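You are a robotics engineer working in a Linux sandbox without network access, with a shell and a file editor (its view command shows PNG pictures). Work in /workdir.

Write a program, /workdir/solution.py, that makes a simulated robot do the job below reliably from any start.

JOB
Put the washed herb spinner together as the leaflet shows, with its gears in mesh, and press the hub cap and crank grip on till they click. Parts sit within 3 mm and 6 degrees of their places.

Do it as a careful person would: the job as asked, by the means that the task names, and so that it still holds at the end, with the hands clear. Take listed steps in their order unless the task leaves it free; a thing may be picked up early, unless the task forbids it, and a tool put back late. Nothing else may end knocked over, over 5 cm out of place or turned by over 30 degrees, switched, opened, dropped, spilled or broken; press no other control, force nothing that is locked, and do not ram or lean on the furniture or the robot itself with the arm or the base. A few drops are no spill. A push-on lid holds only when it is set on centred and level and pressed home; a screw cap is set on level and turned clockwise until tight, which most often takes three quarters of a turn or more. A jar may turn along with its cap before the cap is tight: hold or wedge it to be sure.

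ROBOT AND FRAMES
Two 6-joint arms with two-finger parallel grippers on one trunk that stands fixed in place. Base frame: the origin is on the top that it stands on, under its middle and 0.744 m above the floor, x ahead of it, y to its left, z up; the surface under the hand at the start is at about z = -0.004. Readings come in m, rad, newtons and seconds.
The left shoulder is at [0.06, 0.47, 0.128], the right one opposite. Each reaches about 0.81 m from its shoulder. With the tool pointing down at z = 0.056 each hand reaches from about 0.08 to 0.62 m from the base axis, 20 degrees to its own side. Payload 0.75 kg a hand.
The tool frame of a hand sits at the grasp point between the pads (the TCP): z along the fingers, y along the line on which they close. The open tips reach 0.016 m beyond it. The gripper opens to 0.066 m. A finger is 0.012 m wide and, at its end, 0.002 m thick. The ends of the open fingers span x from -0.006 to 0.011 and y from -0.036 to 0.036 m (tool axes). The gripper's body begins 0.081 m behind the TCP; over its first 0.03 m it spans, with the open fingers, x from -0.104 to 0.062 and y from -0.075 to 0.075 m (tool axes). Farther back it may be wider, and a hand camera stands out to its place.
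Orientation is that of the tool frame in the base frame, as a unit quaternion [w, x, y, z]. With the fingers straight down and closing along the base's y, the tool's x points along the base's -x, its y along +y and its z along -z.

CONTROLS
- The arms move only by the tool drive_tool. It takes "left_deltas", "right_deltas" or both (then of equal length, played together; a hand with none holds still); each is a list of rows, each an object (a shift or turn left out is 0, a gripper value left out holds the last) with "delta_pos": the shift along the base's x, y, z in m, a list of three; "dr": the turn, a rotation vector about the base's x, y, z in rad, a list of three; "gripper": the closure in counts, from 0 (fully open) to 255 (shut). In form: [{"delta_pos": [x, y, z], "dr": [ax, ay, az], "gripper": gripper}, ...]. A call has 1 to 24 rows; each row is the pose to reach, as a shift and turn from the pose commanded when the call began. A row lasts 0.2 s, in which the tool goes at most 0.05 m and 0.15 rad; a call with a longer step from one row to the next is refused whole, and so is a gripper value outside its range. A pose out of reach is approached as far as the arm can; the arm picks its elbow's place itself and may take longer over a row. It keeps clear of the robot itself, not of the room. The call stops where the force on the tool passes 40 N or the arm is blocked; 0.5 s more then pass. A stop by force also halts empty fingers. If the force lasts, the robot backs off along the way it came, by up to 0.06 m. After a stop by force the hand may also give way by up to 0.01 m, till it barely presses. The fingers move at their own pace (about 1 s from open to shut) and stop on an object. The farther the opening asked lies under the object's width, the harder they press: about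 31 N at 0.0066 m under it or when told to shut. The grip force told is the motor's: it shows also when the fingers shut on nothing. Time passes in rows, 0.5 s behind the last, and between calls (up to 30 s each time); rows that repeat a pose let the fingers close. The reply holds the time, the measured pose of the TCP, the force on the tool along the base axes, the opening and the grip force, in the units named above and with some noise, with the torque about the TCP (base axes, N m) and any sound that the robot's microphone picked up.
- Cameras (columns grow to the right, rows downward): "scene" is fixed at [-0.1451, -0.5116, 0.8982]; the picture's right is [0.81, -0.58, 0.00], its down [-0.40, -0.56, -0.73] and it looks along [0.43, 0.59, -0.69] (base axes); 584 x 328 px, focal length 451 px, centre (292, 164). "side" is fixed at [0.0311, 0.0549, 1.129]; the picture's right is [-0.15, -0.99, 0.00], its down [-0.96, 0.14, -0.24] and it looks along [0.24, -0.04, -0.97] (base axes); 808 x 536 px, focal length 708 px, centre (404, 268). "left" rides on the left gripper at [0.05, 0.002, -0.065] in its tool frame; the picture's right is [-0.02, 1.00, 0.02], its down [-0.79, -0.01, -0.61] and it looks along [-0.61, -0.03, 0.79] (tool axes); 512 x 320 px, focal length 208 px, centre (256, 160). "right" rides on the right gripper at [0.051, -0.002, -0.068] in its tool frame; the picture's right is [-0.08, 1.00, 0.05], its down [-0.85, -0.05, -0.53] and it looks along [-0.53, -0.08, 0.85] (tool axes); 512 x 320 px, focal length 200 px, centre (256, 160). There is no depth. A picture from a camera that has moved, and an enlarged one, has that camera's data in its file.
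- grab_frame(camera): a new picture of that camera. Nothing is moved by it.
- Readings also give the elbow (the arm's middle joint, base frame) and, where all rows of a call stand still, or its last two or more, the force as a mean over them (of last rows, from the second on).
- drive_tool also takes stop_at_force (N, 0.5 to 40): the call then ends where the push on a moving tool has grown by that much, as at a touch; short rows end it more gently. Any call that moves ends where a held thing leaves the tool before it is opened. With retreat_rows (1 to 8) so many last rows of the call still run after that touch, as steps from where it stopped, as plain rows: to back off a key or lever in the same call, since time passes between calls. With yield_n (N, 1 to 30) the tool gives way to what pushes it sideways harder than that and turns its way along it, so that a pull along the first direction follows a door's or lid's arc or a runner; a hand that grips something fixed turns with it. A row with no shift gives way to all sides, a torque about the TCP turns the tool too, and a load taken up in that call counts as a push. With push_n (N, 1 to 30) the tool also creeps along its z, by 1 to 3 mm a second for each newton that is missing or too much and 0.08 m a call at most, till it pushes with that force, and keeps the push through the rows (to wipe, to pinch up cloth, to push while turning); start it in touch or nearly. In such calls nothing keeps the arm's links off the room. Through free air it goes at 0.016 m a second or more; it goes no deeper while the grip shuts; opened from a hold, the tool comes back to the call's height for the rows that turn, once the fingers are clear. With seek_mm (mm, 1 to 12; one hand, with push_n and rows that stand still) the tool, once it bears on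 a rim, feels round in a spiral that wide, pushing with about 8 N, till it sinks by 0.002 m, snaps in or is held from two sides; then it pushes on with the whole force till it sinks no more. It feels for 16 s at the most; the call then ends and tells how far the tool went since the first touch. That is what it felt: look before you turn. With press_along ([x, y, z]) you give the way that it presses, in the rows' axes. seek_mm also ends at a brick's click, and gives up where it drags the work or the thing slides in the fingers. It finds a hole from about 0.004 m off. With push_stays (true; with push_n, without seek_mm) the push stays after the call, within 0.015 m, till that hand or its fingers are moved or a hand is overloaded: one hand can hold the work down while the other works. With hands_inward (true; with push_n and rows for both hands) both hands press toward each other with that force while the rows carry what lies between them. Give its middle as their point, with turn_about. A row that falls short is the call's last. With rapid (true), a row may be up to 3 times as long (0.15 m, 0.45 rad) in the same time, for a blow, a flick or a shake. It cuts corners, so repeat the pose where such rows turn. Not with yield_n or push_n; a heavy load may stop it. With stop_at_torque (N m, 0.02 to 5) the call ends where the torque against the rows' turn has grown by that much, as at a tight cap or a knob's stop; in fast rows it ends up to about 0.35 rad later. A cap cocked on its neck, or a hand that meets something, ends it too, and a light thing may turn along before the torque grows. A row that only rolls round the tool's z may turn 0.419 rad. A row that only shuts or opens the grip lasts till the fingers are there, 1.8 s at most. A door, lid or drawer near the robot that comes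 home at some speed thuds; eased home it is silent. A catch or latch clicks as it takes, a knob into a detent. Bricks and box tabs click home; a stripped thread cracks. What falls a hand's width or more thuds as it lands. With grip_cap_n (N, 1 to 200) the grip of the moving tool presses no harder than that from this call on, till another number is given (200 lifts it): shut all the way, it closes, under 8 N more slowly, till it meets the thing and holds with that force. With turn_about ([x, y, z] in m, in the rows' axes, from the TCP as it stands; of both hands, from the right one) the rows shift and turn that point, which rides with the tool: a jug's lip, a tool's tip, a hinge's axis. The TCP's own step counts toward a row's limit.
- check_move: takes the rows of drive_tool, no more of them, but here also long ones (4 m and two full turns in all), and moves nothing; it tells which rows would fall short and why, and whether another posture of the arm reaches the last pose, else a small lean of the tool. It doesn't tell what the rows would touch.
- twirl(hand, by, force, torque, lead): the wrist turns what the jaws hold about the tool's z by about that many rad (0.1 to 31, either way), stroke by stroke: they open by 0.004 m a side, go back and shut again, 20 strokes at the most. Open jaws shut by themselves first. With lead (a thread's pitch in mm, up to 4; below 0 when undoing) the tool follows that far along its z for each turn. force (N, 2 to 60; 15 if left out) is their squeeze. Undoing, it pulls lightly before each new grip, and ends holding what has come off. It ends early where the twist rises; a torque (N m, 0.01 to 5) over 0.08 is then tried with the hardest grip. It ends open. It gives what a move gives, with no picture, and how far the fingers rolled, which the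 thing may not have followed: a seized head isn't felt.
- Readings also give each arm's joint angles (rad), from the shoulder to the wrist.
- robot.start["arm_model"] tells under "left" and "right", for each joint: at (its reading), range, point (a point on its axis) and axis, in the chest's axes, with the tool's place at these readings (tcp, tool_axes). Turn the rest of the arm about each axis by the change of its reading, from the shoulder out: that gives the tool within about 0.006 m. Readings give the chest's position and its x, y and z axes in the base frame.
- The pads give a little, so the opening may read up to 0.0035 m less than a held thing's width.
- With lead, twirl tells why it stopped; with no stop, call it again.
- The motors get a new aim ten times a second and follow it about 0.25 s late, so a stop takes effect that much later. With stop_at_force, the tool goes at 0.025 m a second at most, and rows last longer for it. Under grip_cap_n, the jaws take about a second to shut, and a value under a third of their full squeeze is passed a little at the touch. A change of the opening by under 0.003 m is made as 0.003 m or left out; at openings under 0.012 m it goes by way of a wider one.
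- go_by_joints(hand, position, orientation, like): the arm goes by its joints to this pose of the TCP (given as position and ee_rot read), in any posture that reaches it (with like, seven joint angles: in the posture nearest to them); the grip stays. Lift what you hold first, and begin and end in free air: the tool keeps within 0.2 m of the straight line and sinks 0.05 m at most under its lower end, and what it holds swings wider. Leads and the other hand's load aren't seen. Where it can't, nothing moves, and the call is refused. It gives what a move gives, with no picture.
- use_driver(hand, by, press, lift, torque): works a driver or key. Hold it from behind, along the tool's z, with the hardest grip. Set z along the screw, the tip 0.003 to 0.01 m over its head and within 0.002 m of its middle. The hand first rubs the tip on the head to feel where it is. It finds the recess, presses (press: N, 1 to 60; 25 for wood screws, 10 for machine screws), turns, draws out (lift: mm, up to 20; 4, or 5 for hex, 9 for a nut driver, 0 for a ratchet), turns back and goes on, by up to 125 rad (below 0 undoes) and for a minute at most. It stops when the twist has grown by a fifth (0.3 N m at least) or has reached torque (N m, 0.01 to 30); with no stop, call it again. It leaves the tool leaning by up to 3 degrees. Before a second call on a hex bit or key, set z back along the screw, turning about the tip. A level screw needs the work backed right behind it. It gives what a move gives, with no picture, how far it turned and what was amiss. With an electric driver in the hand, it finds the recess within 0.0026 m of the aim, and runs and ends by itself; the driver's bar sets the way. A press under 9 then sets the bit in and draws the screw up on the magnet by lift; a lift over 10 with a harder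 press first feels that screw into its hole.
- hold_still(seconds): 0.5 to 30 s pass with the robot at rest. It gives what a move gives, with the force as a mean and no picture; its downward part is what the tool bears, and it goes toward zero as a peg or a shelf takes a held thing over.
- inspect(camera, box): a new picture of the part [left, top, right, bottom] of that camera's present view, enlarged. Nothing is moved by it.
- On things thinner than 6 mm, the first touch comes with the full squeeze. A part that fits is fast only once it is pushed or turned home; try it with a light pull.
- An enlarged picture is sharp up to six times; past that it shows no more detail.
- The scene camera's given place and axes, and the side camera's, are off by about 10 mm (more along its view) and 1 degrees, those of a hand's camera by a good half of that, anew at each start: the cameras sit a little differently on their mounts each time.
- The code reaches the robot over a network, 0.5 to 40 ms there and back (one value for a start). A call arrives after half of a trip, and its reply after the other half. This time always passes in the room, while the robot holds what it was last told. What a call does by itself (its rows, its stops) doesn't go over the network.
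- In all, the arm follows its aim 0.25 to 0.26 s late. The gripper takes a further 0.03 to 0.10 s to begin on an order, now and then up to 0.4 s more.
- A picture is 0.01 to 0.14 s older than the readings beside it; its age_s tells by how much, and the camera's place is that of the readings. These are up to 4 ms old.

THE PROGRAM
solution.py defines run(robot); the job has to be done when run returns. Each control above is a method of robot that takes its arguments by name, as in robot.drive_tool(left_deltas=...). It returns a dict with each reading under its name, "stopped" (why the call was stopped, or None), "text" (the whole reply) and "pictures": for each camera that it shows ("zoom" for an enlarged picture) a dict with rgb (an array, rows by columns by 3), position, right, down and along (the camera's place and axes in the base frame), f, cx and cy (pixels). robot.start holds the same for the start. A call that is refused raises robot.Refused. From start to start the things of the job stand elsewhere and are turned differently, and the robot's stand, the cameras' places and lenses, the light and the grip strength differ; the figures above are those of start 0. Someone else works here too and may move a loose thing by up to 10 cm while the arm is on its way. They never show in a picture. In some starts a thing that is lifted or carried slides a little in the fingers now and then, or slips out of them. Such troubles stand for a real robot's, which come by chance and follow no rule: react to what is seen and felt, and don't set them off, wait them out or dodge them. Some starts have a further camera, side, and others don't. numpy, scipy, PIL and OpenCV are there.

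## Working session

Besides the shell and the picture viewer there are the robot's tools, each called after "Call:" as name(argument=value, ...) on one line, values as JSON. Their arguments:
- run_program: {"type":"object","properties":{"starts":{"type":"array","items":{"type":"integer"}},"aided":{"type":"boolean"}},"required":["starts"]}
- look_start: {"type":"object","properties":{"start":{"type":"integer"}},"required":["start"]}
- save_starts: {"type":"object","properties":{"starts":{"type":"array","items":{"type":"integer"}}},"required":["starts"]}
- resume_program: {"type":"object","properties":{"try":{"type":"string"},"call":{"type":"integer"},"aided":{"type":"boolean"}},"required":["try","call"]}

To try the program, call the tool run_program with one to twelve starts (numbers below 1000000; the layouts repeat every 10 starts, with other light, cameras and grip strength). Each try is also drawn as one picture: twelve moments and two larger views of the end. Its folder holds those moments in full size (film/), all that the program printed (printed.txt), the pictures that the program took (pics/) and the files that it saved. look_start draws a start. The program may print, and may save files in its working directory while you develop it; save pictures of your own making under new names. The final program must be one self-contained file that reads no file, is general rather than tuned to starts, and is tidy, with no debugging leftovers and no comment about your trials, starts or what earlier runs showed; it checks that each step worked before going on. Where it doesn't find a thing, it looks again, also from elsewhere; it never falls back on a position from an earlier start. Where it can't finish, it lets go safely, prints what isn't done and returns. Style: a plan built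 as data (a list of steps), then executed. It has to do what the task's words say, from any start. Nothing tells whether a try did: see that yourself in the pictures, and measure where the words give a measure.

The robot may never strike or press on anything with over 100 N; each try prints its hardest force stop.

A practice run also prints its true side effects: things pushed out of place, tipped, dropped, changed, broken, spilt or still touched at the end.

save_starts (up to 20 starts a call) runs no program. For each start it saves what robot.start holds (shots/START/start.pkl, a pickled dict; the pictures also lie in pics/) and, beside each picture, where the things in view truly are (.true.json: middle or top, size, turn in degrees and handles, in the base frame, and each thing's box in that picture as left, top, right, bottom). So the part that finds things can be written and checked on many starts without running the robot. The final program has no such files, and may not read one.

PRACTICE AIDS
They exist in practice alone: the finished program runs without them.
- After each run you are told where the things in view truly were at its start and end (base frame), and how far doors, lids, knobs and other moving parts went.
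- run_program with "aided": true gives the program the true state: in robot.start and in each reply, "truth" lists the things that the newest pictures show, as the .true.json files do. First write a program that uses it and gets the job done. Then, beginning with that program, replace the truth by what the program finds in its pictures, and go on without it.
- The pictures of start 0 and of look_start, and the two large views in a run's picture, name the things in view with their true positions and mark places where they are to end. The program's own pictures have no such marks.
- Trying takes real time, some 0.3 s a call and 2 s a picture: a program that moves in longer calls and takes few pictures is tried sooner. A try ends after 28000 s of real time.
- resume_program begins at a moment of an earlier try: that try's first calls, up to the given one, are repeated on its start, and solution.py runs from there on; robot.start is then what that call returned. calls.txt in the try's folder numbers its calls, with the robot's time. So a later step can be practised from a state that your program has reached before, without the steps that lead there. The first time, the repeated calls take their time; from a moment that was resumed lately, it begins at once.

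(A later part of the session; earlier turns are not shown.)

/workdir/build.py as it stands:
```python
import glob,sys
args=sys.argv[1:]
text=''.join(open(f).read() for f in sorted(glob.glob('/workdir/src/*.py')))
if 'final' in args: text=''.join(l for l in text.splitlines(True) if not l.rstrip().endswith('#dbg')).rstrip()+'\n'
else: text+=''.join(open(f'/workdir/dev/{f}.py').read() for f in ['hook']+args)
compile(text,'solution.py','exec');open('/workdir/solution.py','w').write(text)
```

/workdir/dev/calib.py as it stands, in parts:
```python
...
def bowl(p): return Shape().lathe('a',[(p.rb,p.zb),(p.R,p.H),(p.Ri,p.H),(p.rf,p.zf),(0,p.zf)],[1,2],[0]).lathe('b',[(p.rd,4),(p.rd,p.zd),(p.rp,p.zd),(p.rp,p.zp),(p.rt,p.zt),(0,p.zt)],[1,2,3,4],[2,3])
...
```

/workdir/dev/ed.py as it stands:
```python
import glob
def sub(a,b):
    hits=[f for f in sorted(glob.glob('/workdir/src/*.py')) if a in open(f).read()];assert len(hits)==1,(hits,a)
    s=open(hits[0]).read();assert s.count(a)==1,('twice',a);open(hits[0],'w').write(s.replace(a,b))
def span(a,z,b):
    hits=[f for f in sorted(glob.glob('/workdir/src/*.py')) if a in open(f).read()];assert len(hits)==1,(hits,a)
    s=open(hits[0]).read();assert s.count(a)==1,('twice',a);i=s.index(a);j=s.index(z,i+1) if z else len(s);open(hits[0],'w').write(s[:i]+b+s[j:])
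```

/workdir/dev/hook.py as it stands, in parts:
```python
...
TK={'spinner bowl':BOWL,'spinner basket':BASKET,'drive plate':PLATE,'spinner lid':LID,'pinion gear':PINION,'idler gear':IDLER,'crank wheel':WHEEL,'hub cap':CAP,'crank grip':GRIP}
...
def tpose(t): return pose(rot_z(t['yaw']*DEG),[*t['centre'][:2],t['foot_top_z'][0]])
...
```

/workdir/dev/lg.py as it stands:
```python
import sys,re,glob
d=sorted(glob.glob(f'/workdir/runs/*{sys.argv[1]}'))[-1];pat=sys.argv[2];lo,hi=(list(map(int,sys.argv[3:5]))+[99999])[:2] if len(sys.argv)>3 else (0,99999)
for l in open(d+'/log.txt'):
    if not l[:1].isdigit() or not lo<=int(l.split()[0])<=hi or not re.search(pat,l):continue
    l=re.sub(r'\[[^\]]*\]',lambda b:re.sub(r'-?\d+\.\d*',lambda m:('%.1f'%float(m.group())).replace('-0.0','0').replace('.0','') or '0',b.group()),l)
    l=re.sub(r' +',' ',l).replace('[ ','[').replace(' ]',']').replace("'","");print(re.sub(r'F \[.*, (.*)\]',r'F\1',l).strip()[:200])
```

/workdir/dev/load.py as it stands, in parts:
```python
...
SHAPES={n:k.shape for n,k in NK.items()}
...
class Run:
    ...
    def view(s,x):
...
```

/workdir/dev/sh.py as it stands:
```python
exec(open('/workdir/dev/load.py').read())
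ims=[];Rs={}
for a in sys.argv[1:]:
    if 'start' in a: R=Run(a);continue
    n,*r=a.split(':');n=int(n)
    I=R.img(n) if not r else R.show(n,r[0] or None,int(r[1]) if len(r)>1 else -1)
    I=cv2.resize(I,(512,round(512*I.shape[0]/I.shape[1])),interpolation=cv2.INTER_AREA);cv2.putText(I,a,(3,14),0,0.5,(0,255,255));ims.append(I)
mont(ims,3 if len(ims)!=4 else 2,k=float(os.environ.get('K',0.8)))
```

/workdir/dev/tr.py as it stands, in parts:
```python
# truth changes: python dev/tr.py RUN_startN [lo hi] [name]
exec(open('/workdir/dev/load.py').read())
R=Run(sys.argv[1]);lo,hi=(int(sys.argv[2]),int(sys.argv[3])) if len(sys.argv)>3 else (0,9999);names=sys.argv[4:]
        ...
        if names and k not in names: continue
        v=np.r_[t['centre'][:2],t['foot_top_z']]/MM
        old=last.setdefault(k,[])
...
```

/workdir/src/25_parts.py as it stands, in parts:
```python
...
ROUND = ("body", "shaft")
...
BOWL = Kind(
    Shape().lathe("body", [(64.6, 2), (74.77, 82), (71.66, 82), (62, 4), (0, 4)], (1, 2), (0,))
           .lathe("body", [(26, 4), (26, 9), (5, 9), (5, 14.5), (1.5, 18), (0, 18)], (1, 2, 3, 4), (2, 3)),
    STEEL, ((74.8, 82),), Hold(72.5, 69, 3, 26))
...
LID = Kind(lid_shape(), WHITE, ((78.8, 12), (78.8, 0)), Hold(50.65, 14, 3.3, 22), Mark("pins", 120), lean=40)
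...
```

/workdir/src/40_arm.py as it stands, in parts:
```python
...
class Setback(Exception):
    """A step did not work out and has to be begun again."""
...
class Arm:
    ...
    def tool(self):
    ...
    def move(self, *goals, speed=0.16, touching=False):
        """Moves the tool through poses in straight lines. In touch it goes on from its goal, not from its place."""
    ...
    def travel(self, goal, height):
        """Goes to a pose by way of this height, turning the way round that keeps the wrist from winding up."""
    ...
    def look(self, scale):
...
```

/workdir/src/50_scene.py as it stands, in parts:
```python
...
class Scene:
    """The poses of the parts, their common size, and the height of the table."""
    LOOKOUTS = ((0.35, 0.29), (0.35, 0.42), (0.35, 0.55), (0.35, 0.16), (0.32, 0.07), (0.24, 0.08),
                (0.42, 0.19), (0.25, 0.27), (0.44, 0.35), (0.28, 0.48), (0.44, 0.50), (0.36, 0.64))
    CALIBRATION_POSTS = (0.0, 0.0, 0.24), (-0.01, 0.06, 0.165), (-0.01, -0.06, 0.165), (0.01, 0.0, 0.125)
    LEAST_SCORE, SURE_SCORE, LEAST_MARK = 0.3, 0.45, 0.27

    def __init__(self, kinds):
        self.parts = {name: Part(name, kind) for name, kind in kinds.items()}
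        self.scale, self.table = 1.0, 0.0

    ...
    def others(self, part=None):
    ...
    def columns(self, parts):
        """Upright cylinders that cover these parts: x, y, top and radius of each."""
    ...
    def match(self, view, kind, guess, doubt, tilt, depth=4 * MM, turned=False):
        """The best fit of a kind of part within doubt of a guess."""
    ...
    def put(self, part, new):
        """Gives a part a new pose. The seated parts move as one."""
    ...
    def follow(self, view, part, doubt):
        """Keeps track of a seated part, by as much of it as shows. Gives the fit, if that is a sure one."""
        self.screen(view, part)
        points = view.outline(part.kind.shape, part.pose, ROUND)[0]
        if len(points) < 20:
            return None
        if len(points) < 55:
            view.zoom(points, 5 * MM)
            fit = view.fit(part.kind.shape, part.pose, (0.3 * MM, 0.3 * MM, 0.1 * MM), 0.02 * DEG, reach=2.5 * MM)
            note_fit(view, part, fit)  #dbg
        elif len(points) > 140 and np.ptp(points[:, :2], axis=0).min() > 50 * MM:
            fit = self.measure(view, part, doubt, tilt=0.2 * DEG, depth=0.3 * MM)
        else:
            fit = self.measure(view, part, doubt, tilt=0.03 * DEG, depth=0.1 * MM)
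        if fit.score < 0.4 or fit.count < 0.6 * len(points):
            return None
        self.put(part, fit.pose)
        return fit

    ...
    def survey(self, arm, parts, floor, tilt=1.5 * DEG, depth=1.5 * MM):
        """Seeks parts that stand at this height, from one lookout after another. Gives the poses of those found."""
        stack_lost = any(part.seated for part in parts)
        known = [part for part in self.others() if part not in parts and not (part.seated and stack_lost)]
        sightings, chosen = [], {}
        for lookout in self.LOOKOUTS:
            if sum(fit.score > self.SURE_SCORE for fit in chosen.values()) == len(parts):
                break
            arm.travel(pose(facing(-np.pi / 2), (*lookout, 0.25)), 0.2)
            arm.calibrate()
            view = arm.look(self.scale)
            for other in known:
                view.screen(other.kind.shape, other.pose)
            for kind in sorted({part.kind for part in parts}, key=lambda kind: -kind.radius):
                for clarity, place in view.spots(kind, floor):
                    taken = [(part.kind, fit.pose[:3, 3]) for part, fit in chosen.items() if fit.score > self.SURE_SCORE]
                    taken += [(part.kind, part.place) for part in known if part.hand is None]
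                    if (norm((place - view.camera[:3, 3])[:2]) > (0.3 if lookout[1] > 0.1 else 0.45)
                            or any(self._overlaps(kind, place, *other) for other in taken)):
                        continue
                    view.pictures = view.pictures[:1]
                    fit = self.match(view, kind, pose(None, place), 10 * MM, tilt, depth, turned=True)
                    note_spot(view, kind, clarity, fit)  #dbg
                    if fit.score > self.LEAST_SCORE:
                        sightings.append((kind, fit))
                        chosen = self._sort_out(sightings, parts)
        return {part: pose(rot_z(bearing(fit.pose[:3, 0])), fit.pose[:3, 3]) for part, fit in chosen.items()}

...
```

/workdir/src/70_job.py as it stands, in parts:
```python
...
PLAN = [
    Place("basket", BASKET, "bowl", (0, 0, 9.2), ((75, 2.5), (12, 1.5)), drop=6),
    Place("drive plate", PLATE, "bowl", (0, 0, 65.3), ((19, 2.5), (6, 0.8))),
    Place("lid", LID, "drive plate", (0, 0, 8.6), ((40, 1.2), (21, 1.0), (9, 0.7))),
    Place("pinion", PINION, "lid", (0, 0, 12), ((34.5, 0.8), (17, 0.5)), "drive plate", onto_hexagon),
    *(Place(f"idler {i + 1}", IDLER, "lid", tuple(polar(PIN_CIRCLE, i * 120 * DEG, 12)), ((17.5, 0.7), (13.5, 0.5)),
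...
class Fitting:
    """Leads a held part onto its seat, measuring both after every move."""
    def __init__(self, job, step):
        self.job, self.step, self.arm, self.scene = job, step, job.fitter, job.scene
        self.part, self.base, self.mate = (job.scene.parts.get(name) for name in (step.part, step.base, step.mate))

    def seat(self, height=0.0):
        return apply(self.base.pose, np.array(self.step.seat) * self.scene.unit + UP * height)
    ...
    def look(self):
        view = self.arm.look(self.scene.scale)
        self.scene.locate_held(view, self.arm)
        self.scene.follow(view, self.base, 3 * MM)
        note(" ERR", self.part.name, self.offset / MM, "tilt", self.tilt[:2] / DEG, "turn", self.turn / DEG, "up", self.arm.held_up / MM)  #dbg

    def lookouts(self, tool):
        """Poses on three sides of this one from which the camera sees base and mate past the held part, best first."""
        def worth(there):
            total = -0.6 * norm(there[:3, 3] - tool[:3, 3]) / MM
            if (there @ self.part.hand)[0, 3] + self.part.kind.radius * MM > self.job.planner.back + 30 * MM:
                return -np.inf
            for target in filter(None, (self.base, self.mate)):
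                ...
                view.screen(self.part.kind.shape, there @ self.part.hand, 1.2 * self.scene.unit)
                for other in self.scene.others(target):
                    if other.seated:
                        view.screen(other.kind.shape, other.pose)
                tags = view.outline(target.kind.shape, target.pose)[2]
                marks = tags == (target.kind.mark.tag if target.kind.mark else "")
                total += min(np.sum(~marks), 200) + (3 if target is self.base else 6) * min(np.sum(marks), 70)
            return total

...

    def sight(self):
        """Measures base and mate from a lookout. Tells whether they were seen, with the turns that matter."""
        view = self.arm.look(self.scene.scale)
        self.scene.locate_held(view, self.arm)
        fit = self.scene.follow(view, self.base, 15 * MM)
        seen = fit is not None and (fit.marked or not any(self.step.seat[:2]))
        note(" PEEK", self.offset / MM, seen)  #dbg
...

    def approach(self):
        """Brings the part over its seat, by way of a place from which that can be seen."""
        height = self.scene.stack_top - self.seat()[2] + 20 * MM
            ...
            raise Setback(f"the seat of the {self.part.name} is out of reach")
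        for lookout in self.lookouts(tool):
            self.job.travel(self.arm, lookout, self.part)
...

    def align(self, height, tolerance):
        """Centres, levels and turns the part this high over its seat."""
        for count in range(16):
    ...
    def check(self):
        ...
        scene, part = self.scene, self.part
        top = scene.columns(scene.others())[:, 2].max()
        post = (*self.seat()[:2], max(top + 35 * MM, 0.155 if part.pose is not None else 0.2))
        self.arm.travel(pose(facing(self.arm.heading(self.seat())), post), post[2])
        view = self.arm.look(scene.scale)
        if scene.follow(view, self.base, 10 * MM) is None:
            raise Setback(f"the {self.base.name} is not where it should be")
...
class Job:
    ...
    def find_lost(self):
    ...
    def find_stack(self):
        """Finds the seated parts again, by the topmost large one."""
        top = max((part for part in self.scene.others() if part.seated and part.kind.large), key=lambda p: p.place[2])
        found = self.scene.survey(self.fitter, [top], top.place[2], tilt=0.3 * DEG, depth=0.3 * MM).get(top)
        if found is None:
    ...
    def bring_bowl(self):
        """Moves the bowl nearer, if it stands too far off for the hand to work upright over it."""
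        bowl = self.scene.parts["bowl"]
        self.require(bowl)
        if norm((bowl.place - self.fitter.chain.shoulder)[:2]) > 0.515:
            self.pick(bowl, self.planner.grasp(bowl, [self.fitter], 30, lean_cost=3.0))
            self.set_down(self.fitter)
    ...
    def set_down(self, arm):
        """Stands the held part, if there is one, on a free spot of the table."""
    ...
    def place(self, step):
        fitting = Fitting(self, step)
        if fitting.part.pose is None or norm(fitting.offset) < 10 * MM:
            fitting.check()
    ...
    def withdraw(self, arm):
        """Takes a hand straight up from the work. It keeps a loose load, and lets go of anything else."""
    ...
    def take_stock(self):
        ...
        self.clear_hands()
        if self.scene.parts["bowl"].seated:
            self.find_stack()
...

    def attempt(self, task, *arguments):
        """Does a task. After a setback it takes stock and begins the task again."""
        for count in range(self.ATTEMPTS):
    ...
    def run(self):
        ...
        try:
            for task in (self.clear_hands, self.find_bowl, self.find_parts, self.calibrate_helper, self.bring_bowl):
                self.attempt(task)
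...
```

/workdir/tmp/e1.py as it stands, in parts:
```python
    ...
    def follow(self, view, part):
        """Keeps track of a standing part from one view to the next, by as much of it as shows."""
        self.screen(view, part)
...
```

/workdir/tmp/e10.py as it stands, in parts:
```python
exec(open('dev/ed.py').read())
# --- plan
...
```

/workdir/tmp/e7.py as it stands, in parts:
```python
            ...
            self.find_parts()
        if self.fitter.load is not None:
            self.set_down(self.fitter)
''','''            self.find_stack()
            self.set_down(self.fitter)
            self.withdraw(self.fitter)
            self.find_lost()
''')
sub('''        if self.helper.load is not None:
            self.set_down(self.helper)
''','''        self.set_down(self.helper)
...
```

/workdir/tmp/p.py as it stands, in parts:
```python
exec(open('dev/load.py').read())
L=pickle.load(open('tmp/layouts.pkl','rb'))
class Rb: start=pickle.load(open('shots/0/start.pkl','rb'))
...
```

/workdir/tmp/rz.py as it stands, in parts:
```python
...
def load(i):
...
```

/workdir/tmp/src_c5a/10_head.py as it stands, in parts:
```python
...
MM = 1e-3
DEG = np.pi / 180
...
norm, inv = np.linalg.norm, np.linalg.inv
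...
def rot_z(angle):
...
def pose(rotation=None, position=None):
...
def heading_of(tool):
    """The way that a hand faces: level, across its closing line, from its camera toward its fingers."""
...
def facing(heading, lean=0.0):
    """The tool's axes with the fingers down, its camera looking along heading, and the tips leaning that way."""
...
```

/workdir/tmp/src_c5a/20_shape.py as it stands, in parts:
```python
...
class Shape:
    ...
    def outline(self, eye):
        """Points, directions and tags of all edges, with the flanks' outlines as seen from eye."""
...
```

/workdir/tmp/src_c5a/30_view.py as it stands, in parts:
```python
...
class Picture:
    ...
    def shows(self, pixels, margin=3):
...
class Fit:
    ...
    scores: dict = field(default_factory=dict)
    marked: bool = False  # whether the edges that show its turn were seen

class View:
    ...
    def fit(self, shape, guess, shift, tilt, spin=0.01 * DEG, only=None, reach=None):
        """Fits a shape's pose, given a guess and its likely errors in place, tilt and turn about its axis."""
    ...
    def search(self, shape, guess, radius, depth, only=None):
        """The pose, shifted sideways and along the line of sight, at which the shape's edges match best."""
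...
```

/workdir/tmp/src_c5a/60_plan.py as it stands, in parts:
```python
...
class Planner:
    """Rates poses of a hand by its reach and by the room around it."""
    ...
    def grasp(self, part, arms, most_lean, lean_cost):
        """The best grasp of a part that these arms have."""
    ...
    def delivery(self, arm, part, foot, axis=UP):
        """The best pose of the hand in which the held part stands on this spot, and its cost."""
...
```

```bash
cd /workdir && grep -oh "heard[^|]*" runs/0[12]*/log.txt | sort | uniq -c; cat > tmp/e11.py <<'EOF'
exec(open('dev/ed.py').read())
span('''        if self.scene.parts["bowl"].seated:''','''
    def attempt''','''        if self.fitter.load is not None:
            with suppress(Setback):
                self.find_stack()
            self.set_down(self.fitter)
            self.withdraw(self.fitter)
        if self.planner is not None:
            self.find_stack()
            self.find_lost()
''')
span('''        top = max((part for part in self.scene.others() if part.seated and''','''        found = self''','''        if not self.scene.stack:
            return
        top = [part for part in self.scene.stack if part.kind.large][-1]
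''')
sub('''        """Moves the bowl nearer, if it stands too far off for the hand to work upright over it."""''','''        """Moves the empty bowl nearer, if it stands too far off for the hand to work upright over it."""''')
sub('''        if norm((bowl.place - self.fitter.chain.shoulder)[:2]) > 0.515:
''','''        if len(self.scene.stack) < 2 and norm((bowl.place - self.fitter.chain.shoulder)[:2]) > 0.515:
            bowl.seated = False
''')
sub(', self.calibrate_helper, self.bring_bowl):',', self.calibrate_helper):')
sub('''        fitting = Fitting(self, step)
''','''        self.bring_bowl()
        fitting = Fitting(self, step)
''')
sub('''        top = scene.columns(scene.others())[:, 2].max()
        post = (*self.seat()[:2], max(top + 35 * MM,''','''        top = scene.columns(scene.others())[:, 2].max()
        post = (*self.seat()[:2], max(top + 35 * MM,''')
sub('''        sightings, chosen = [], {}
''','''        axes = facing(0) if arm.load is None else rot_z(-heading_of(arm.tool)) @ arm.tool[:3, :3]
        sightings, chosen = [], {}
''')
sub('arm.travel(pose(facing(-np.pi / 2), (*lookout, 0.25)), 0.2)','arm.travel(pose(rot_z(-np.pi / 2) @ axes, (*lookout, 0.25)), 0.2)')
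sub('''                for other in self.scene.others(target):
                    if other.seated:
''','''                for other in self.scene.stack:
                    if other is not target:
''')
# follow tells a hidden part from a missing one
sub('''by as much of it as shows. Gives the fit, if that is a sure one."""''','''by as much of it as shows."""''')
sub('''        if len(points) < 20:
            return None''','''        if len(points) < 20:
            return Fit(part.pose)''')
sub('''        if fit.score < 0.4 or fit.count < 0.6 * len(points):
            return None
        self.put(part, fit.pose)
''','''        fit.sure = fit.score > 0.4 and fit.count > 0.6 * len(points)
        if fit.sure:
            self.put(part, fit.pose)
''')
sub('''    marked: bool = False ''','''    sure: bool = False
    marked: bool = False ''')
sub('seen = fit is not None and (','seen = fit.sure and (')
sub('if scene.follow(view, self.base, 10 * MM) is None:','if not scene.follow(view, self.base, 10 * MM).sure:')
sub('''        self.scene.follow(view, self.base, 3 * MM)
''','''        fit = self.scene.follow(view, self.base, 3 * MM)
        self.misses = 0 if fit.score > Scene.LEAST_SCORE else self.misses + (fit.count > 0)
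        if self.misses > 3:
            raise Setback(f"the {self.base.name} is no longer where it was")
''')
sub('''for name in (step.part, step.base, step.mate))
''','''for name in (step.part, step.base, step.mate))
        self.misses = 0
''')
EOF
python tmp/e11.py && python build.py && cat > tmp/p2.py <<'EOF'
exec(open('dev/load.py').read())
L=pickle.load(open('tmp/layouts.pkl','rb'))
def note(*a):
    if a[0]=='LOOKOUTS': out.append(str(a[1]).replace('np.float64','').replace(' ','').replace('(','').replace(')','').replace('.0',''))
for s in range(10):
    class Rb: start=pickle.load(open(f'shots/{s}/start.pkl','rb'))
    j=Job(Rb,PLAN);sc=j.scene;T=[t for t in L[s] if t['name'] in TK];sc.table=T[0]['foot_top_z'][0];sc.scale=[t for t in T if TK[t['name']] is BOWL][0]['size'][0]/0.1485
    for t in T: next(p for p in sc.parts.values() if p.kind is TK[t['name']] and p.pose is None).pose=tpose(t)
    P=j.planner=Planner(sc);out=[];sc.parts['bowl'].seated=True
    f=lambda g:f"{g.arm.side[0]}{g.heading/DEG:.0f}/{g.lean/DEG:.0f}/{g.side}:{g.cost:.1f}"
    for st in PLAN[:3]:
        p=sc.parts[st.part];g=P.grasp(p,[j.fitter],p.kind.lean,3.0)
        p.hand=inv(g.tool(p,sc.unit))@p.pose;F=Fitting(j,st);j.fitter.opening=p.kind.hold.width*MM;t,c=P.delivery(j.fitter,p,F.seat(sc.stack_top-F.seat()[2]+0.02))
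        if p.kind is LID: t0=time.time();out.append(f(g));lk=F.lookouts(t);out.append(str((lk[0]@p.hand)[:3,3])+' %.1fs'%(time.time()-t0))
        p.pose=pose((t@p.hand)[:3,:3],F.seat());p.seated=True
    print(s,' '.join(out),round(P.back,2))
EOF
python tmp/p2.py
```

```text
     44 heard: snap
      1 heard: thud 
0 l-45/30/1:1.6 [200,278,160,267,25,-15] [0.21 0.08 0.13] 0.1s 0.54
1 l-90/15/-1:1.4 [85,56,120,-11,25,-15] [0.34 0.18 0.13] 0.1s 0.55
2 l-45/30/-1:1.7 [25,-15,25,-15,25,-15] [0.45 0.18 0.14] 0.1s 0.56
3 l15/0/1:0.3 [160,297,50,101,50,53] [0.29 0.1  0.14] 0.1s 0.53
4 l-60/40/-1:2.1 [160,283,25,-15,25,-15] [0.49 0.3  0.13] 0.1s 0.54
5 l-60/30/-1:4.5 [160,291,120,23,25,-15] [0.53 0.2  0.13] 0.1s 0.59
6 l-45/30/1:1.6 [200,275,160,272,25,-15] [0.22 0.12 0.13] 0.1s 0.55
7 l90/0/1:1.4 [160,302,50,117,50,87] [0.3  0.05 0.14] 0.1s 0.56
8 l-75/30/-1:1.8 [200,278,25,-15,25,-15] [0.5  0.31 0.14] 0.1s 0.55
9 l-75/15/-1:0.9 [160,305,85,30,25,-15] [0.46 0.35 0.13] 0.1s 0.53
```

```bash
cd /workdir && cat > tmp/e12.py <<'EOF'
exec(open('dev/ed.py').read())
sub('''                total += min(np.sum(~marks), 200)''','''                if target is self.base and len(tags) < 130:
                    return -np.inf
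                total += min(np.sum(~marks), 200)''')
sub('''    def sight(self):''','''    def sight(self, lookout):''')
sub('''with the turns that matter."""
''','''with the turns that matter."""
        self.job.travel(self.arm, lookout, self.part)
''')
span('''        for lookout in self.lookouts(tool):''','''
    def align''','''        lookouts = self.lookouts(tool)
        if not lookouts:
            self.sight(tool)
        elif not any(self.sight(lookout) for lookout in lookouts):
            raise Setback(f"the seat of the {self.part.name} can't be made out")
        self.arm.move(self.tool(height), self.tool((self.step.gates[0][0] + 13) * MM), speed=0.08)
        self.look()
''')
sub('''by way of a place from which that can be seen."""''','''by way of a place from which that can be seen, if there is one."""''')
EOF
python tmp/e12.py && python build.py && sed -i 's/for st in PLAN\[:3\]:/for st in [x for x in PLAN if isinstance(x,Place)]:/; s/if p.kind is LID: t0=.*/out.append(KN[p.kind][:3]);lk=F.lookouts(t)/; s/g=P.grasp(p,\[j.fitter\],p.kind.lean,3.0)/g=P.grasp(p,[j.fitter],p.kind.lean,3.0);g.lean*=np.isfinite(g.cost)/' tmp/p2.py && python tmp/p2.py | sed 's/,25,-inf//g'
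```

```text
0 bas [85,148] pla [160,50,160,42] lid [200,278,160,267] pin [25,925,25,922,25,922] idl [25,725,25,711,25,709] idl [25,713,25,704,85,668] idl [50,645,50,645,85,625] whe [120,433,200,283] cap [25,395,50,372,50,300] gri [25,395,25,389,50,369] 0.54
1 bas [120,128,160,104] pla [25,-inf] lid [25,-inf] pin [25,928,25,927,25,925] idl [25,721,25,712,25,708] idl [25,703,25,702,160,554] idl [25,663,25,661,25,656] whe [85,456,200,355] cap [25,395,25,395,25,355] gri [25,395,25,395,50,378] 0.55
2 bas [97,142] pla [159,37] lid [25,-inf] pin [25,930,25,928,25,925] idl [25,732,25,708,25,706] idl [50,696,48,695,85,670] idl [50,643,50,642,85,624] whe [160,408] cap [25,395,25,395,25,356] gri [25,395,25,395,50,364] 0.56
3 bas [85,149] pla [160,65] lid [160,297] pin [25,939,25,929,85,860] idl [25,721,25,709,25,704] idl [25,707,25,696,85,653] idl [25,663,25,658,50,421] whe [85,457,120,266] cap [25,395,25,363,25,355] gri [50,376,25,375,25,362] 0.53
4 bas [85,143] pla [160,104,160,87] lid [160,283] pin [25,928,25,927,25,925] idl [25,754,25,741,25,703] idl [25,730,25,709,85,672] idl [50,660,50,642,85,627] whe [120,418,160,382,113,66] cap [25,395,25,395,85,344] gri [25,395,25,395,25,395] 0.54
5 bas [85,149,85,149] pla [160,80,186,66,160,59] lid [160,291] pin [50,954,25,939,25,914] idl [25,745,25,730,25,707] idl [25,715,25,708,85,674] idl [25,659,50,650,50,645] whe [114,433,120,428,200,354] cap [25,395,25,395,25,395] gri [25,395,25,395,25,354] 0.59
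6 bas [85,149,120,128] pla [160,82,160,48] lid [200,275,160,272] pin [25,927,25,917,25,898] idl [25,731,25,708,25,703] idl [25,707,25,704,25,657] idl [25,647,50,645,85,625] whe [85,460,200,359] cap [25,395,25,395,25,395] gri [25,395,25,395,25,389] 0.55
7 bas [85,149] pla [200,48,160,46,160,40] lid [160,302] pin [25,930,25,922,25,920] idl [50,705,50,694,85,673] idl [25,743,25,703,25,696] idl [25,675,25,667,85,604] whe [85,467,200,346] cap [25,395,25,395,25,395] gri [25,395,25,395,50,380] 0.56
8 bas [120,128,160,104] pla [160,41] lid [200,278] pin [25,938,25,929,25,928] idl [25,744,25,711,25,709] idl [25,719,25,706,120,658] idl [25,661,50,651,85,621] whe [130,400,96,325,200,302] cap [25,395,25,395,25,378] gri [25,395,50,380,25,349] 0.55
9 bas [85,149] pla [160,56] lid [160,305] pin [25,922,25,920,25,920] idl [25,718,25,717,25,708] idl [25,719,25,706,25,656] idl [25,656,25,646,50,638] whe [120,419,120,418,160,335] cap [25,395,25,369,50,356] gri [50,377,25,369,85,344] 0.53
```

```bash
cd /workdir && sed -i 's/len(tags) < 130/len(tags) < 100/' src/70_job.py && python build.py
```

```text
(no output)
```

Call:
run_program(starts=[43,44,52,58,60,61], aided=true)

```text
start 43: the program ran to its end; ended at 562 s after 840 calls; force stops 0; side effects: none; picture: runs/022_start43/film.png
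truly, at the start (base frame, m): spinner bowl middle [0.367, 0.237, 0.038], turned -86.0 degrees; spinner basket middle [0.438, 0.434, 0.029], turned -74.0 degrees; drive plate middle [0.286, 0.413, 0.026], turned -70.0 degrees; spinner lid middle [0.455, 0.041, 0.012], turned -91.0 degrees; pinion gear middle [0.365, -0.064, 0.008], turned -120.0 degrees; idler gear middle [0.206, 0.243, 0.008], turned -44.0 degrees; idler gear middle [0.261, 0.194, 0.008], turned -91.0 degrees; idler gear middle [0.348, 0.533, 0.008], turned -116.0 degrees; crank wheel middle [0.318, 0.027, 0.02], turned -77.0 degrees; hub cap middle [0.218, -0.023, 0.006], turned 99.0 degrees; crank grip middle [0.214, 0.147, 0.013], turned 138.0 degrees; carbon cartridge middle [0.345, -0.331, 0.045], turned -83.0 degrees; filter base middle [0.483, -0.537, 0.022], turned -107.0 degrees; resin cartridge middle [0.418, -0.291, 0.045], turned -66.0 degrees; seal ring middle [0.326, -0.625, 0.01], turned -85.0 degrees; sediment cartridge middle [0.487, -0.271, 0.045], turned -30.0 degrees
truly, at the end (base frame, m): spinner bowl middle [0.367, 0.234, 0.038], turned -87.0 degrees; spinner basket middle [0.368, 0.234, 0.038], turned -100.0 degrees; drive plate middle [0.368, 0.235, 0.088], turned -85.0 degrees; spinner lid middle [0.367, 0.235, 0.083], turned -153.0 degrees; pinion gear middle [0.368, 0.235, 0.09], turned 94.0 degrees; idler gear middle [0.369, 0.261, 0.09], turned 8.0 degrees; idler gear middle [0.344, 0.223, 0.09], turned -137.0 degrees; idler gear middle [0.389, 0.22, 0.09], turned -137.0 degrees; crank wheel middle [0.368, 0.235, 0.103], turned -122.0 degrees; hub cap middle [0.368, 0.235, 0.112], turned 37.0 degrees; crank grip middle [0.35, 0.206, 0.121], turned 154.0 degrees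; seal ring middle [0.301, -0.459, 0.015], turned -90.0 degrees; purple lolly stick middle [0.27, 0.632, 0.047], turned -70.0 degrees; seal ring middle [0.3, -0.558, 0.015], turned -90.0 degrees; carbon cartridge middle [0.345, -0.331, 0.045], turned -83.0 degrees; seal rest middle [0.3, -0.558, 0.006], turned -90.0 degrees

start 44: the program ran to its end; ended at 653 s after 952 calls; force stops 0; side effects: none; picture: runs/022_start44/film.png
truly, at the start (base frame, m): spinner bowl middle [0.408, 0.157, 0.033], turned -84.0 degrees; spinner basket middle [0.246, 0.369, 0.023], turned -121.0 degrees; drive plate middle [0.455, 0.406, 0.02], turned -80.0 degrees; spinner lid middle [0.468, -0.068, 0.007], turned -103.0 degrees; pinion gear middle [0.237, 0.5, 0.003], turned -98.0 degrees; idler gear middle [0.262, 0.233, 0.003], turned -93.0 degrees; idler gear middle [0.225, 0.157, 0.003], turned -84.0 degrees; idler gear middle [0.327, -0.175, 0.003], turned -127.0 degrees; crank wheel middle [0.282, -0.045, 0.015], turned -83.0 degrees; hub cap middle [0.256, 0.041, 0.001], turned 112.0 degrees; crank grip middle [0.358, -0.103, 0.007], turned 102.0 degrees; sediment cartridge middle [0.485, -0.409, 0.04], turned -105.0 degrees; filter housing middle [0.343, -0.33, 0.051], turned 102.0 degrees; filter base middle [0.405, -0.563, 0.016], turned -113.0 degrees; resin cartridge middle [0.284, -0.381, 0.04], turned -107.0 degrees; seal ring middle [0.237, -0.504, 0.009], turned -108.0 degrees
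truly, at the end (base frame, m): spinner bowl middle [0.409, 0.154, 0.033], turned -84.0 degrees; spinner basket middle [0.409, 0.153, 0.032], turned -131.0 degrees; drive plate middle [0.409, 0.153, 0.081], turned -111.0 degrees; spinner lid middle [0.408, 0.153, 0.077], turned -82.0 degrees; pinion gear middle [0.409, 0.153, 0.084], turned 129.0 degrees; idler gear middle [0.429, 0.168, 0.084], turned -58.0 degrees; idler gear middle [0.412, 0.127, 0.084], turned -85.0 degrees; idler gear middle [0.385, 0.163, 0.084], turned 84.0 degrees; crank wheel middle [0.409, 0.153, 0.096], turned -143.0 degrees; hub cap middle [0.409, 0.153, 0.105], turned 129.0 degrees; crank grip middle [0.382, 0.133, 0.114], turned 76.0 degrees; resin cartridge middle [0.284, -0.381, 0.04], turned -107.0 degrees; purple lolly stick middle [0.278, 0.612, 0.042], turned -91.0 degrees; carbon cartridge middle [0.217, -0.375, 0.04], turned -78.0 degrees; filter housing middle [0.343, -0.33, 0.051], turned 102.0 degrees; orange lolly stick middle [0.353, 0.611, 0.042], turned -91.0 degrees

start 52: the program ran to its end; ended at 631 s after 901 calls; force stops 0; side effects: none; picture: runs/022_start52/film.png
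truly, at the start (base frame, m): spinner bowl middle [0.449, 0.158, 0.039], turned -63.0 degrees; spinner basket middle [0.477, 0.378, 0.029], turned -102.0 degrees; drive plate middle [0.315, 0.378, 0.026], turned -80.0 degrees; spinner lid middle [0.483, -0.02, 0.012], turned -83.0 degrees; pinion gear middle [0.245, 0.233, 0.008], turned -87.0 degrees; idler gear middle [0.308, 0.491, 0.008], turned -116.0 degrees; idler gear middle [0.318, 0.15, 0.008], turned -108.0 degrees; idler gear middle [0.304, 0.071, 0.008], turned -82.0 degrees; crank wheel middle [0.289, -0.04, 0.02], turned -61.0 degrees; hub cap middle [0.424, -0.161, 0.006], turned 73.0 degrees; crank grip middle [0.294, -0.113, 0.013], turned 60.0 degrees; filter housing middle [0.366, -0.208, 0.06], turned 66.0 degrees; filter housing middle [0.293, -0.251, 0.06], turned 112.0 degrees; filter housing middle [0.515, -0.241, 0.06], turned 31.0 degrees; resin cartridge middle [0.352, -0.331, 0.045], turned -121.0 degrees; carbon cartridge middle [0.294, -0.372, 0.045], turned -99.0 degrees
truly, at the end (base frame, m): spinner bowl middle [0.455, 0.156, 0.039], turned -61.0 degrees; spinner basket middle [0.456, 0.156, 0.038], turned -85.0 degrees; drive plate middle [0.455, 0.156, 0.089], turned -99.0 degrees; spinner lid middle [0.455, 0.156, 0.084], turned -125.0 degrees; pinion gear middle [0.455, 0.156, 0.092], turned 80.0 degrees; idler gear middle [0.444, 0.179, 0.092], turned -142.0 degrees; idler gear middle [0.44, 0.134, 0.092], turned -144.0 degrees; idler gear middle [0.481, 0.154, 0.092], turned 73.0 degrees; crank wheel middle [0.455, 0.155, 0.104], turned 75.0 degrees; hub cap middle [0.455, 0.156, 0.113], turned -92.0 degrees; crank grip middle [0.464, 0.189, 0.122], turned 103.0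 degrees; carbon cartridge middle [0.294, -0.372, 0.045], turned -99.0 degrees; seal ring middle [0.196, -0.455, 0.015], turned -71.0 degrees; seal ring middle [0.227, -0.542, 0.015], turned -71.0 degrees; resin cartridge middle [0.352, -0.331, 0.045], turned -121.0 degrees; orange lolly stick middle [0.328, 0.637, 0.047], turned -82.0 degrees

start 58: the program ran to its end; ended at 710 s after 996 calls; force stops 0; side effects: none; picture: runs/022_start58/film.png
truly, at the start (base frame, m): spinner bowl middle [0.396, 0.136, 0.038], turned -78.0 degrees; spinner basket middle [0.299, 0.34, 0.028], turned -100.0 degrees; drive plate middle [0.486, 0.364, 0.024], turned -76.0 degrees; spinner lid middle [0.449, -0.062, 0.01], turned -78.0 degrees; pinion gear middle [0.254, 0.116, 0.005], turned -113.0 degrees; idler gear middle [0.196, 0.15, 0.005], turned -93.0 degrees; idler gear middle [0.266, 0.163, 0.005], turned -96.0 degrees; idler gear middle [0.373, 0.448, 0.005], turned -74.0 degrees; crank wheel middle [0.266, -0.055, 0.018], turned -93.0 degrees; hub cap middle [0.282, -0.143, 0.003], turned 83.0 degrees; crank grip middle [0.309, -0.205, 0.01], turned 56.0 degrees; filter housing middle [0.356, -0.247, 0.058], turned 40.0 degrees; filter housing middle [0.26, -0.287, 0.058], turned 116.0 degrees; filter housing middle [0.451, -0.306, 0.058], turned 102.0 degrees; resin cartridge middle [0.359, -0.371, 0.042], turned -108.0 degrees; orange lolly stick middle [0.35, 0.604, 0.044], turned -89.0 degrees
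truly, at the end (base frame, m): spinner bowl middle [0.395, 0.136, 0.038], turned -79.0 degrees; spinner basket middle [0.395, 0.137, 0.037], turned -115.0 degrees; drive plate middle [0.394, 0.136, 0.09], turned -106.0 degrees; spinner lid middle [0.394, 0.136, 0.085], turned -62.0 degrees; pinion gear middle [0.394, 0.136, 0.093], turned -157.0 degrees; idler gear middle [0.407, 0.112, 0.093], turned -109.0 degrees; idler gear middle [0.367, 0.137, 0.093], turned -130.0 degrees; idler gear middle [0.408, 0.159, 0.093], turned -131.0 degrees; crank wheel middle [0.394, 0.136, 0.106], turned -146.0 degrees; hub cap middle [0.394, 0.136, 0.116], turned 105.0 degrees; crank grip middle [0.364, 0.115, 0.125], turned -106.0 degrees; carbon cartridge middle [0.265, -0.386, 0.042], turned -111.0 degrees; purple lolly stick middle [0.275, 0.602, 0.044], turned -89.0 degrees; orange lolly stick middle [0.35, 0.604, 0.044], turned -89.0 degrees; resin cartridge middle [0.359, -0.371, 0.042], turned -108.0 degrees; seal ring middle [0.201, -0.5, 0.013], turned -104.0 degrees

start 60: the program ran to its end; ended at 609 s after 974 calls; force stops 0; side effects: none; picture: runs/022_start60/film.png
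truly, at the start (base frame, m): spinner bowl middle [0.38, 0.183, 0.036], turned -63.0 degrees; spinner basket middle [0.268, 0.36, 0.026], turned -121.0 degrees; drive plate middle [0.453, 0.37, 0.023], turned -97.0 degrees; spinner lid middle [0.459, -0.045, 0.009], turned -102.0 degrees; pinion gear middle [0.518, 0.448, 0.005], turned -72.0 degrees; idler gear middle [0.269, -0.138, 0.005], turned -94.0 degrees; idler gear middle [0.26, 0.169, 0.005], turned -111.0 degrees; idler gear middle [0.256, 0.121, 0.005], turned -63.0 degrees; crank wheel middle [0.322, -0.016, 0.017], turned -99.0 degrees; hub cap middle [0.225, 0.013, 0.003], turned 87.0 degrees; crank grip middle [0.173, 0.218, 0.009], turned 78.0 degrees; sediment cartridge middle [0.452, -0.395, 0.042], turned -106.0 degrees; resin cartridge middle [0.34, -0.371, 0.042], turned -116.0 degrees; filter base middle [0.369, -0.571, 0.019], turned -107.0 degrees; filter housing middle [0.486, -0.293, 0.056], turned 103.0 degrees; purple lolly stick middle [0.29, 0.614, 0.044], turned -92.0 degrees
truly, at the end (base frame, m): spinner bowl middle [0.382, 0.179, 0.036], turned -64.0 degrees; spinner basket middle [0.382, 0.18, 0.035], turned -153.0 degrees; drive plate middle [0.382, 0.179, 0.086], turned -129.0 degrees; spinner lid middle [0.382, 0.179, 0.081], turned -88.0 degrees; pinion gear middle [0.382, 0.179, 0.088], turned -135.0 degrees; idler gear middle [0.404, 0.193, 0.088], turned -51.0 degrees; idler gear middle [0.383, 0.153, 0.088], turned -143.0 degrees; idler gear middle [0.359, 0.191, 0.088], turned 1.0 degrees; crank wheel middle [0.382, 0.179, 0.1], turned -115.0 degrees; hub cap middle [0.382, 0.179, 0.11], turned 117.0 degrees; crank grip middle [0.367, 0.147, 0.119], turned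 95.0 degrees; resin cartridge middle [0.34, -0.371, 0.042], turned -116.0 degrees; purple lolly stick middle [0.29, 0.614, 0.044], turned -92.0 degrees; carbon cartridge middle [0.209, -0.366, 0.042], turned -140.0 degrees; seal ring middle [0.226, -0.458, 0.012], turned -92.0 degrees; orange lolly stick middle [0.365, 0.612, 0.044], turned -92.0 degrees

start 61: the program ran to its end; ended at 758 s after 1005 calls; force stops 0; side effects: none; picture: runs/022_start61/film.png
truly, at the start (base frame, m): spinner bowl middle [0.424, 0.183, 0.036], turned -88.0 degrees; spinner basket middle [0.486, 0.329, 0.026], turned -93.0 degrees; drive plate middle [0.259, 0.361, 0.023], turned -89.0 degrees; spinner lid middle [0.442, -0.026, 0.009], turned -67.0 degrees; pinion gear middle [0.239, 0.217, 0.005], turned -39.0 degrees; idler gear middle [0.301, 0.171, 0.005], turned -76.0 degrees; idler gear middle [0.378, -0.137, 0.005], turned -70.0 degrees; idler gear middle [0.328, -0.107, 0.005], turned -89.0 degrees; crank wheel middle [0.292, 0.002, 0.017], turned -125.0 degrees; hub cap middle [0.2, 0.08, 0.003], turned 124.0 degrees; crank grip middle [0.421, 0.446, 0.009], turned 71.0 degrees; filter housing middle [0.347, -0.214, 0.059], turned 82.0 degrees; filter housing middle [0.22, -0.261, 0.059], turned 47.0 degrees; filter housing middle [0.476, -0.217, 0.059], turned 61.0 degrees; carbon cartridge middle [0.286, -0.332, 0.042], turned -43.0 degrees; resin cartridge middle [0.375, -0.335, 0.042], turned -136.0 degrees
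truly, at the end (base frame, m): spinner bowl middle [0.426, 0.181, 0.036], turned -86.0 degrees; spinner basket middle [0.426, 0.181, 0.035], turned -101.0 degrees; drive plate middle [0.426, 0.18, 0.086], turned -103.0 degrees; spinner lid middle [0.426, 0.18, 0.081], turned -25.0 degrees; pinion gear middle [0.426, 0.18, 0.089], turned -49.0 degrees; idler gear middle [0.45, 0.169, 0.089], turned -78.0 degrees; idler gear middle [0.424, 0.206, 0.089], turned 139.0 degrees; idler gear middle [0.405, 0.165, 0.089], turned 119.0 degrees; crank wheel middle [0.427, 0.179, 0.101], turned -136.0 degrees; hub cap middle [0.426, 0.18, 0.111], turned 154.0 degrees; crank grip middle [0.401, 0.154, 0.121], turned -64.0 degrees; seal ring middle [0.234, -0.462, 0.011], turned -109.0 degrees; carbon cartridge middle [0.286, -0.332, 0.042], turned -43.0 degrees; orange lolly stick middle [0.308, 0.632, 0.044], turned -87.0 degrees; purple lolly stick middle [0.233, 0.628, 0.044], turned -87.0 degrees; seal ring middle [0.205, -0.547, 0.011], turned -109.0 degrees
Not done: place crank grip, press crank grip - the crank wheel is nowhere to be seen
```

```bash
cd /workdir && python dev/sm.py 022; for s in 43 44 52 58 60 61; do python dev/lg.py 022_start$s 'bear 3|snap' | awk '/snap/{s=1;next}{n++; if(s){printf "%d:%s ", n, $NF; n=0;s=0}}END{print ""}'; done; python dev/lg.py 022_start43 'see|trim|bear|snap|CHECK' 752 775 | cut -c1-140; python dev/lg.py 022_start61 'see|spot|ERR|CHECK|SETB' 868 925 | cut -c1-170
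```

```text
start43 DONE 840 | 
start44 DONE 952 | 639 W:idler 3 | 788 W:hub cap
start52 DONE 901 | 238 W:drive plate | 312 W:lid | 739 W:hub cap
start58 DONE 996 | 408 W:idler 1 | 624 W:crank wheel | 627 lid is no longer where it was | 734 W:crank wheel
start60 DONE 974 | 113 basket is not where it should be | 357 W:lid | 551 W:idler 1
start61 FAIL 1005 | 290 W:lid | 874 crank grip is not seated | 913 crank wheel is nowhere to be seen | 951 crank wheel is nowhere to be seen | 990 crank wheel is nowhere to be seen
5:F22.6 3:F19.8 
1:F11.8 2:F17.3 3:F18 
1:F6.9 4:F22.7 3:F13.5 
1:F12.5 3:F18.1 6:F22.6 
1:F10.8 4:F22 3:F17.5 
1:F10.8 4:F19.6 
752 see crank grip 0.72 154 d [-0.7 1.8 1.8 -0.3 0 0] z -0.76 tilt [0 0.3] yaw 0.0
755 see crank grip 0.58 154 d [-0.3 -0.1 0.1 0 -0.1 0] z -0.69 tilt [-0.1 0.3] yaw 0.0
758 see crank grip 0.62 154 d [0 0 0 0 0 0] z -0.7 tilt [-0.1 0.3] yaw 0.0
761 see crank grip 0.66 154 d [0.2 0.3 0.2 0 0.1 0] z -0.51 tilt [0 0.3] yaw 0.0
762 trim [-0.1 -0.2 -1.4] 0.0 miss [0 0.5 -0.4]
764 see crank grip 0.66 154 d [0 0.2 0.2 0 0 0] z -0.27 tilt [-0.1 0.3] yaw 0.0
767 see crank grip 0.67 129 d [-0.2 0 0 0.2 -0.5 0] z -0.26 tilt [-0.5 0.1] yaw 0.0
770 see crank grip 0.73 129 d [0 0 0 0 -0.1 0] z 34.11 tilt [-0.3 -0.1] yaw 0.0
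773 see crank grip 0.69 129 d [0 0 0 0 0 0] z 144.68 tilt [-0.4 -0.1] yaw 14.6
774 see crank wheel 0.62 199 {pins: 0.49} d [-0.4 0.5 0.4 0 0.3 -0.3] z 81.23 tilt [0.2 0.1] yaw -121.2
873 see crank wheel 0.65 238 {pins: 0.75} d [0.2 0.6 0.2 0.4 0.1 85] z 81.76 tilt [0.3 0] yaw -53.3
874 see crank grip 0.64 25 d [-1.6 5.4 1.1 -0.2 0.7 0] z 110.42 tilt [1.1 0.2] yaw -134.3
874 CHECK crank grip [-5.3 1.9 1.1] tilt [0.2 -0.7]
874 SETBACK the crank grip is not seated
886 spot wheel 0.7 0.12 310 off 33 [396.9 191.3 81.5] [0.2 0.1]
887 spot wheel 0.58 0.12 338 off 46 [416.4 223.7 81.4] [-0.1 0.6]
902 spot wheel 0.57 0.14 275 off 36 [422.4 214.9 81] [0.2 0.1]
911 spot wheel 0.54 0.12 291 off 465 [412.4 643.4 81.4] [0 0]
912 spot wheel 0.52 0.08 337 off 461 [381.5 638.2 80.9] [0 0]
913 spot wheel 0.48 0.12 332 off 490 [270.8 643.4 81.5] [-0.4 0]
913 SETBACK the crank wheel is nowhere to be seen
924 spot wheel 0.69 0.13 316 off 33 [396.9 192.2 82.3] [0.1 0.1]
925 spot wheel 0.56 0.12 303 off 34 [436.9 211.6 82.6] [0 0]
```

```bash
cd /workdir && python dev/lg.py 022_start58 'see lid|ERR|PEEK|LOOK|PICK' 570 628 | cut -c1-130; python dev/sh.py 022_start61 872 873:wheel 874:grip 022_start58 623:lid 627:lid 627:wheel
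```

```text
574 see lid 0.76 475 d [0.2 -0.4 0.5 0 0 0] z 69.82 tilt [-0.1 0.2] yaw 58.8
575 PICK crank wheel left -60.0 15.0 1 1.53 [261.4 -54.6 -4.7]
603 LOOKOUTS [(138, np.float64(411)), (200, np.float64(368)), (106, np.float64(171))]
607 see lid 0.65 460 d [-0.8 1.2 -0.4 -0.3 -0.1 0] z 69.41 tilt [-0.2 0.5] yaw 58.8
607 PEEK [84.5 -106.9 58] True
611 ERR crank wheel [-1.7 -9 30.7] tilt [-0.2 -0.6] turn -0.41 up 3.09
615 see lid 0.23 20 d [-0.2 -0.1 0 0 0 0] z 69.43 tilt [-0.2 0.5] yaw 58.8
615 ERR crank wheel [-0.4 0.4 19.6] tilt [-0.3 -0.3] turn 0.27 up -1.4
619 see lid 0.25 27 d [-0.1 -0.2 0 0 0 0] z 69.43 tilt [-0.2 0.5] yaw 58.8
619 ERR crank wheel [0.1 -0.5 13.6] tilt [-0.8 -0.2] turn 0.27 up 0.78
623 see lid 0.2 29 d [-0.4 0 0 0 0 0] z 69.43 tilt [-0.2 0.5] yaw 58.8
623 ERR crank wheel [-0.4 -0.8 11.5] tilt [-0.8 0.8] turn 0.29 up 4.9
627 see lid 0.04 36 d [0 0 0 0 0 0] z 69.4 tilt [-0.2 0.5] yaw 58.8
```

View /workdir/tmp/a.png

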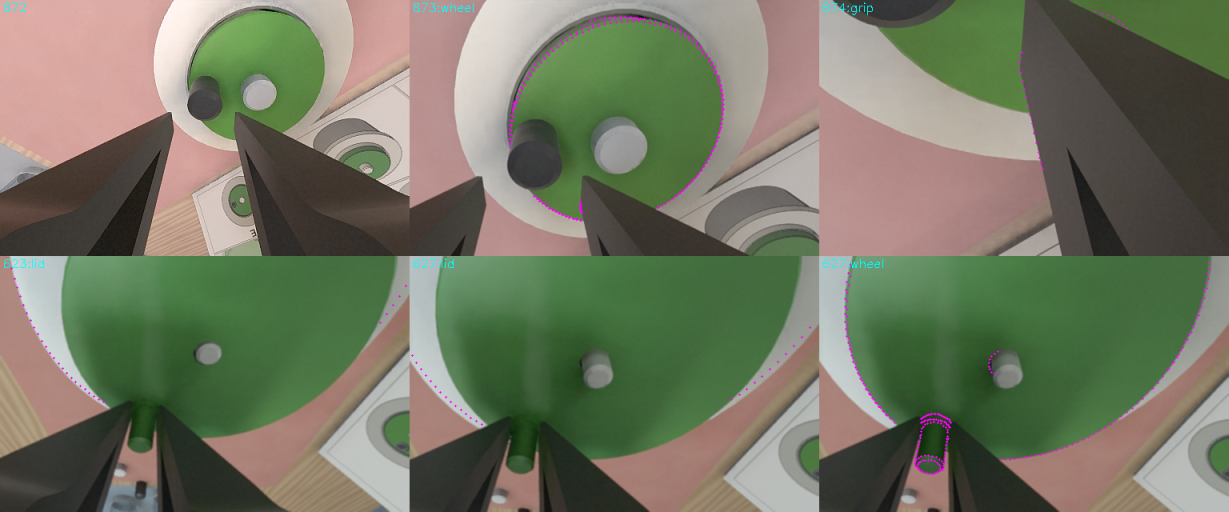

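```bash
cd /workdir && cat > tmp/q2.py <<'EOF'
exec(open('dev/load.py').read())
ims=[]
for d in sorted(glob.glob('runs/02[012]_*')):
    if d[-11:] in('021_start54','021_start58'):continue
    R=None;L=open(d+'/log.txt').read().split('\n')
    for i,l in enumerate(L):
        m=re.match(r"(\d+) +see (lid|drive plate|bowl) (0\.\d+) (\d+) ",l)
        if m and float(m[3])<0.4 and int(m[4])<55 and ' ERR ' in L[i+1]:
            R=R or Run(d[-11:]);k=m[2].split()[-1];x=[x for x in R.views if x['n']==int(m[1]) and x['items'][0][0]==k][-1];v=R.view(x);T=x['items'][0][1]
            n0=len(v.outline(SHAPES[k],T,ROUND)[0])
            f=v.fit(SHAPES[k],T,(1.5*MM,1.5*MM,.1*MM),.02*DEG,reach=5*MM)
            nxt=[re.search(r"(0\.\d+) (\d+) .*d \[([^\]]*)\]",y) for y in L[i+1:i+22] if ' see '+m[2] in y]
            cum=sum((np.array(y[3].split()[:2],float) for y in nxt if float(y[1])>0.4),np.zeros(2))
            print(d[-11:],m[1],k,m[3],n0,'->',round(f.score,2),f.count,(f.pose-T)[:2,3]/MM,'later',cum)
EOF
python tmp/q2.py
```

```text
020_start42 248 plate 0.28 37 -> 0.74 29 [-1.99  1.16] later [-1.56  1.66]
020_start43 280 plate 0.14 28 -> 0.3 42 [ 1.68 -0.49] later [-6.19 -0.01]
020_start44 225 bowl 0.26 42 -> 0.84 45 [-1.42 -0.07] later [-0.68 -1.71]
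020_start50 415 plate 0.19 26 -> 0.58 40 [ 1.03 -1.87] later [-0.16 -0.82]
021_start55 293 plate 0.16 39 -> 0.57 43 [-1.78  1.89] later [-2.8   3.06]
021_start59 298 plate 0.24 23 -> 0.61 27 [ 1.26 -0.6 ] later [ 1.73 -0.84]
021_start59 302 plate 0.21 47 -> 0.67 49 [ 1.43 -0.96] later [ 1.56 -0.59]
022_start43 235 plate 0.19 20 -> 0.66 25 [ 1.27 -0.72] later [ 1.17 -0.73]
022_start43 239 plate 0.17 22 -> 0.65 26 [ 1.27 -0.71] later [ 1.05 -0.53]
022_start43 243 plate 0.17 41 -> 0.72 54 [ 1.63 -1.3 ] later [ 0.93 -0.88]
022_start52 644 lid 0.39 29 -> 0.51 30 [0.83 0.97] later [3.46 4.7 ]
022_start52 648 lid 0.15 46 -> 0.45 54 [2.06 2.17] later [5.17 2.71]
022_start52 651 lid 0.14 53 -> 0.43 53 [1.35 2.05] later [5.17 2.71]
022_start58 258 plate 0.08 30 -> 0.19 33 [1.43 0.98] later [-2.37 -1.93]
022_start58 615 lid 0.23 20 -> 0.71 22 [-0.54 -2.74] later [0. 0.]
022_start58 619 lid 0.25 28 -> 0.7 30 [-0.32 -2.07] later [0. 0.]
022_start58 623 lid 0.2 29 -> 0.71 31 [-0.58 -2.68] later [0. 0.]
022_start60 324 plate 0.16 42 -> 0.74 44 [-0.19 -1.66] later [ 0.34 -2.08]
```

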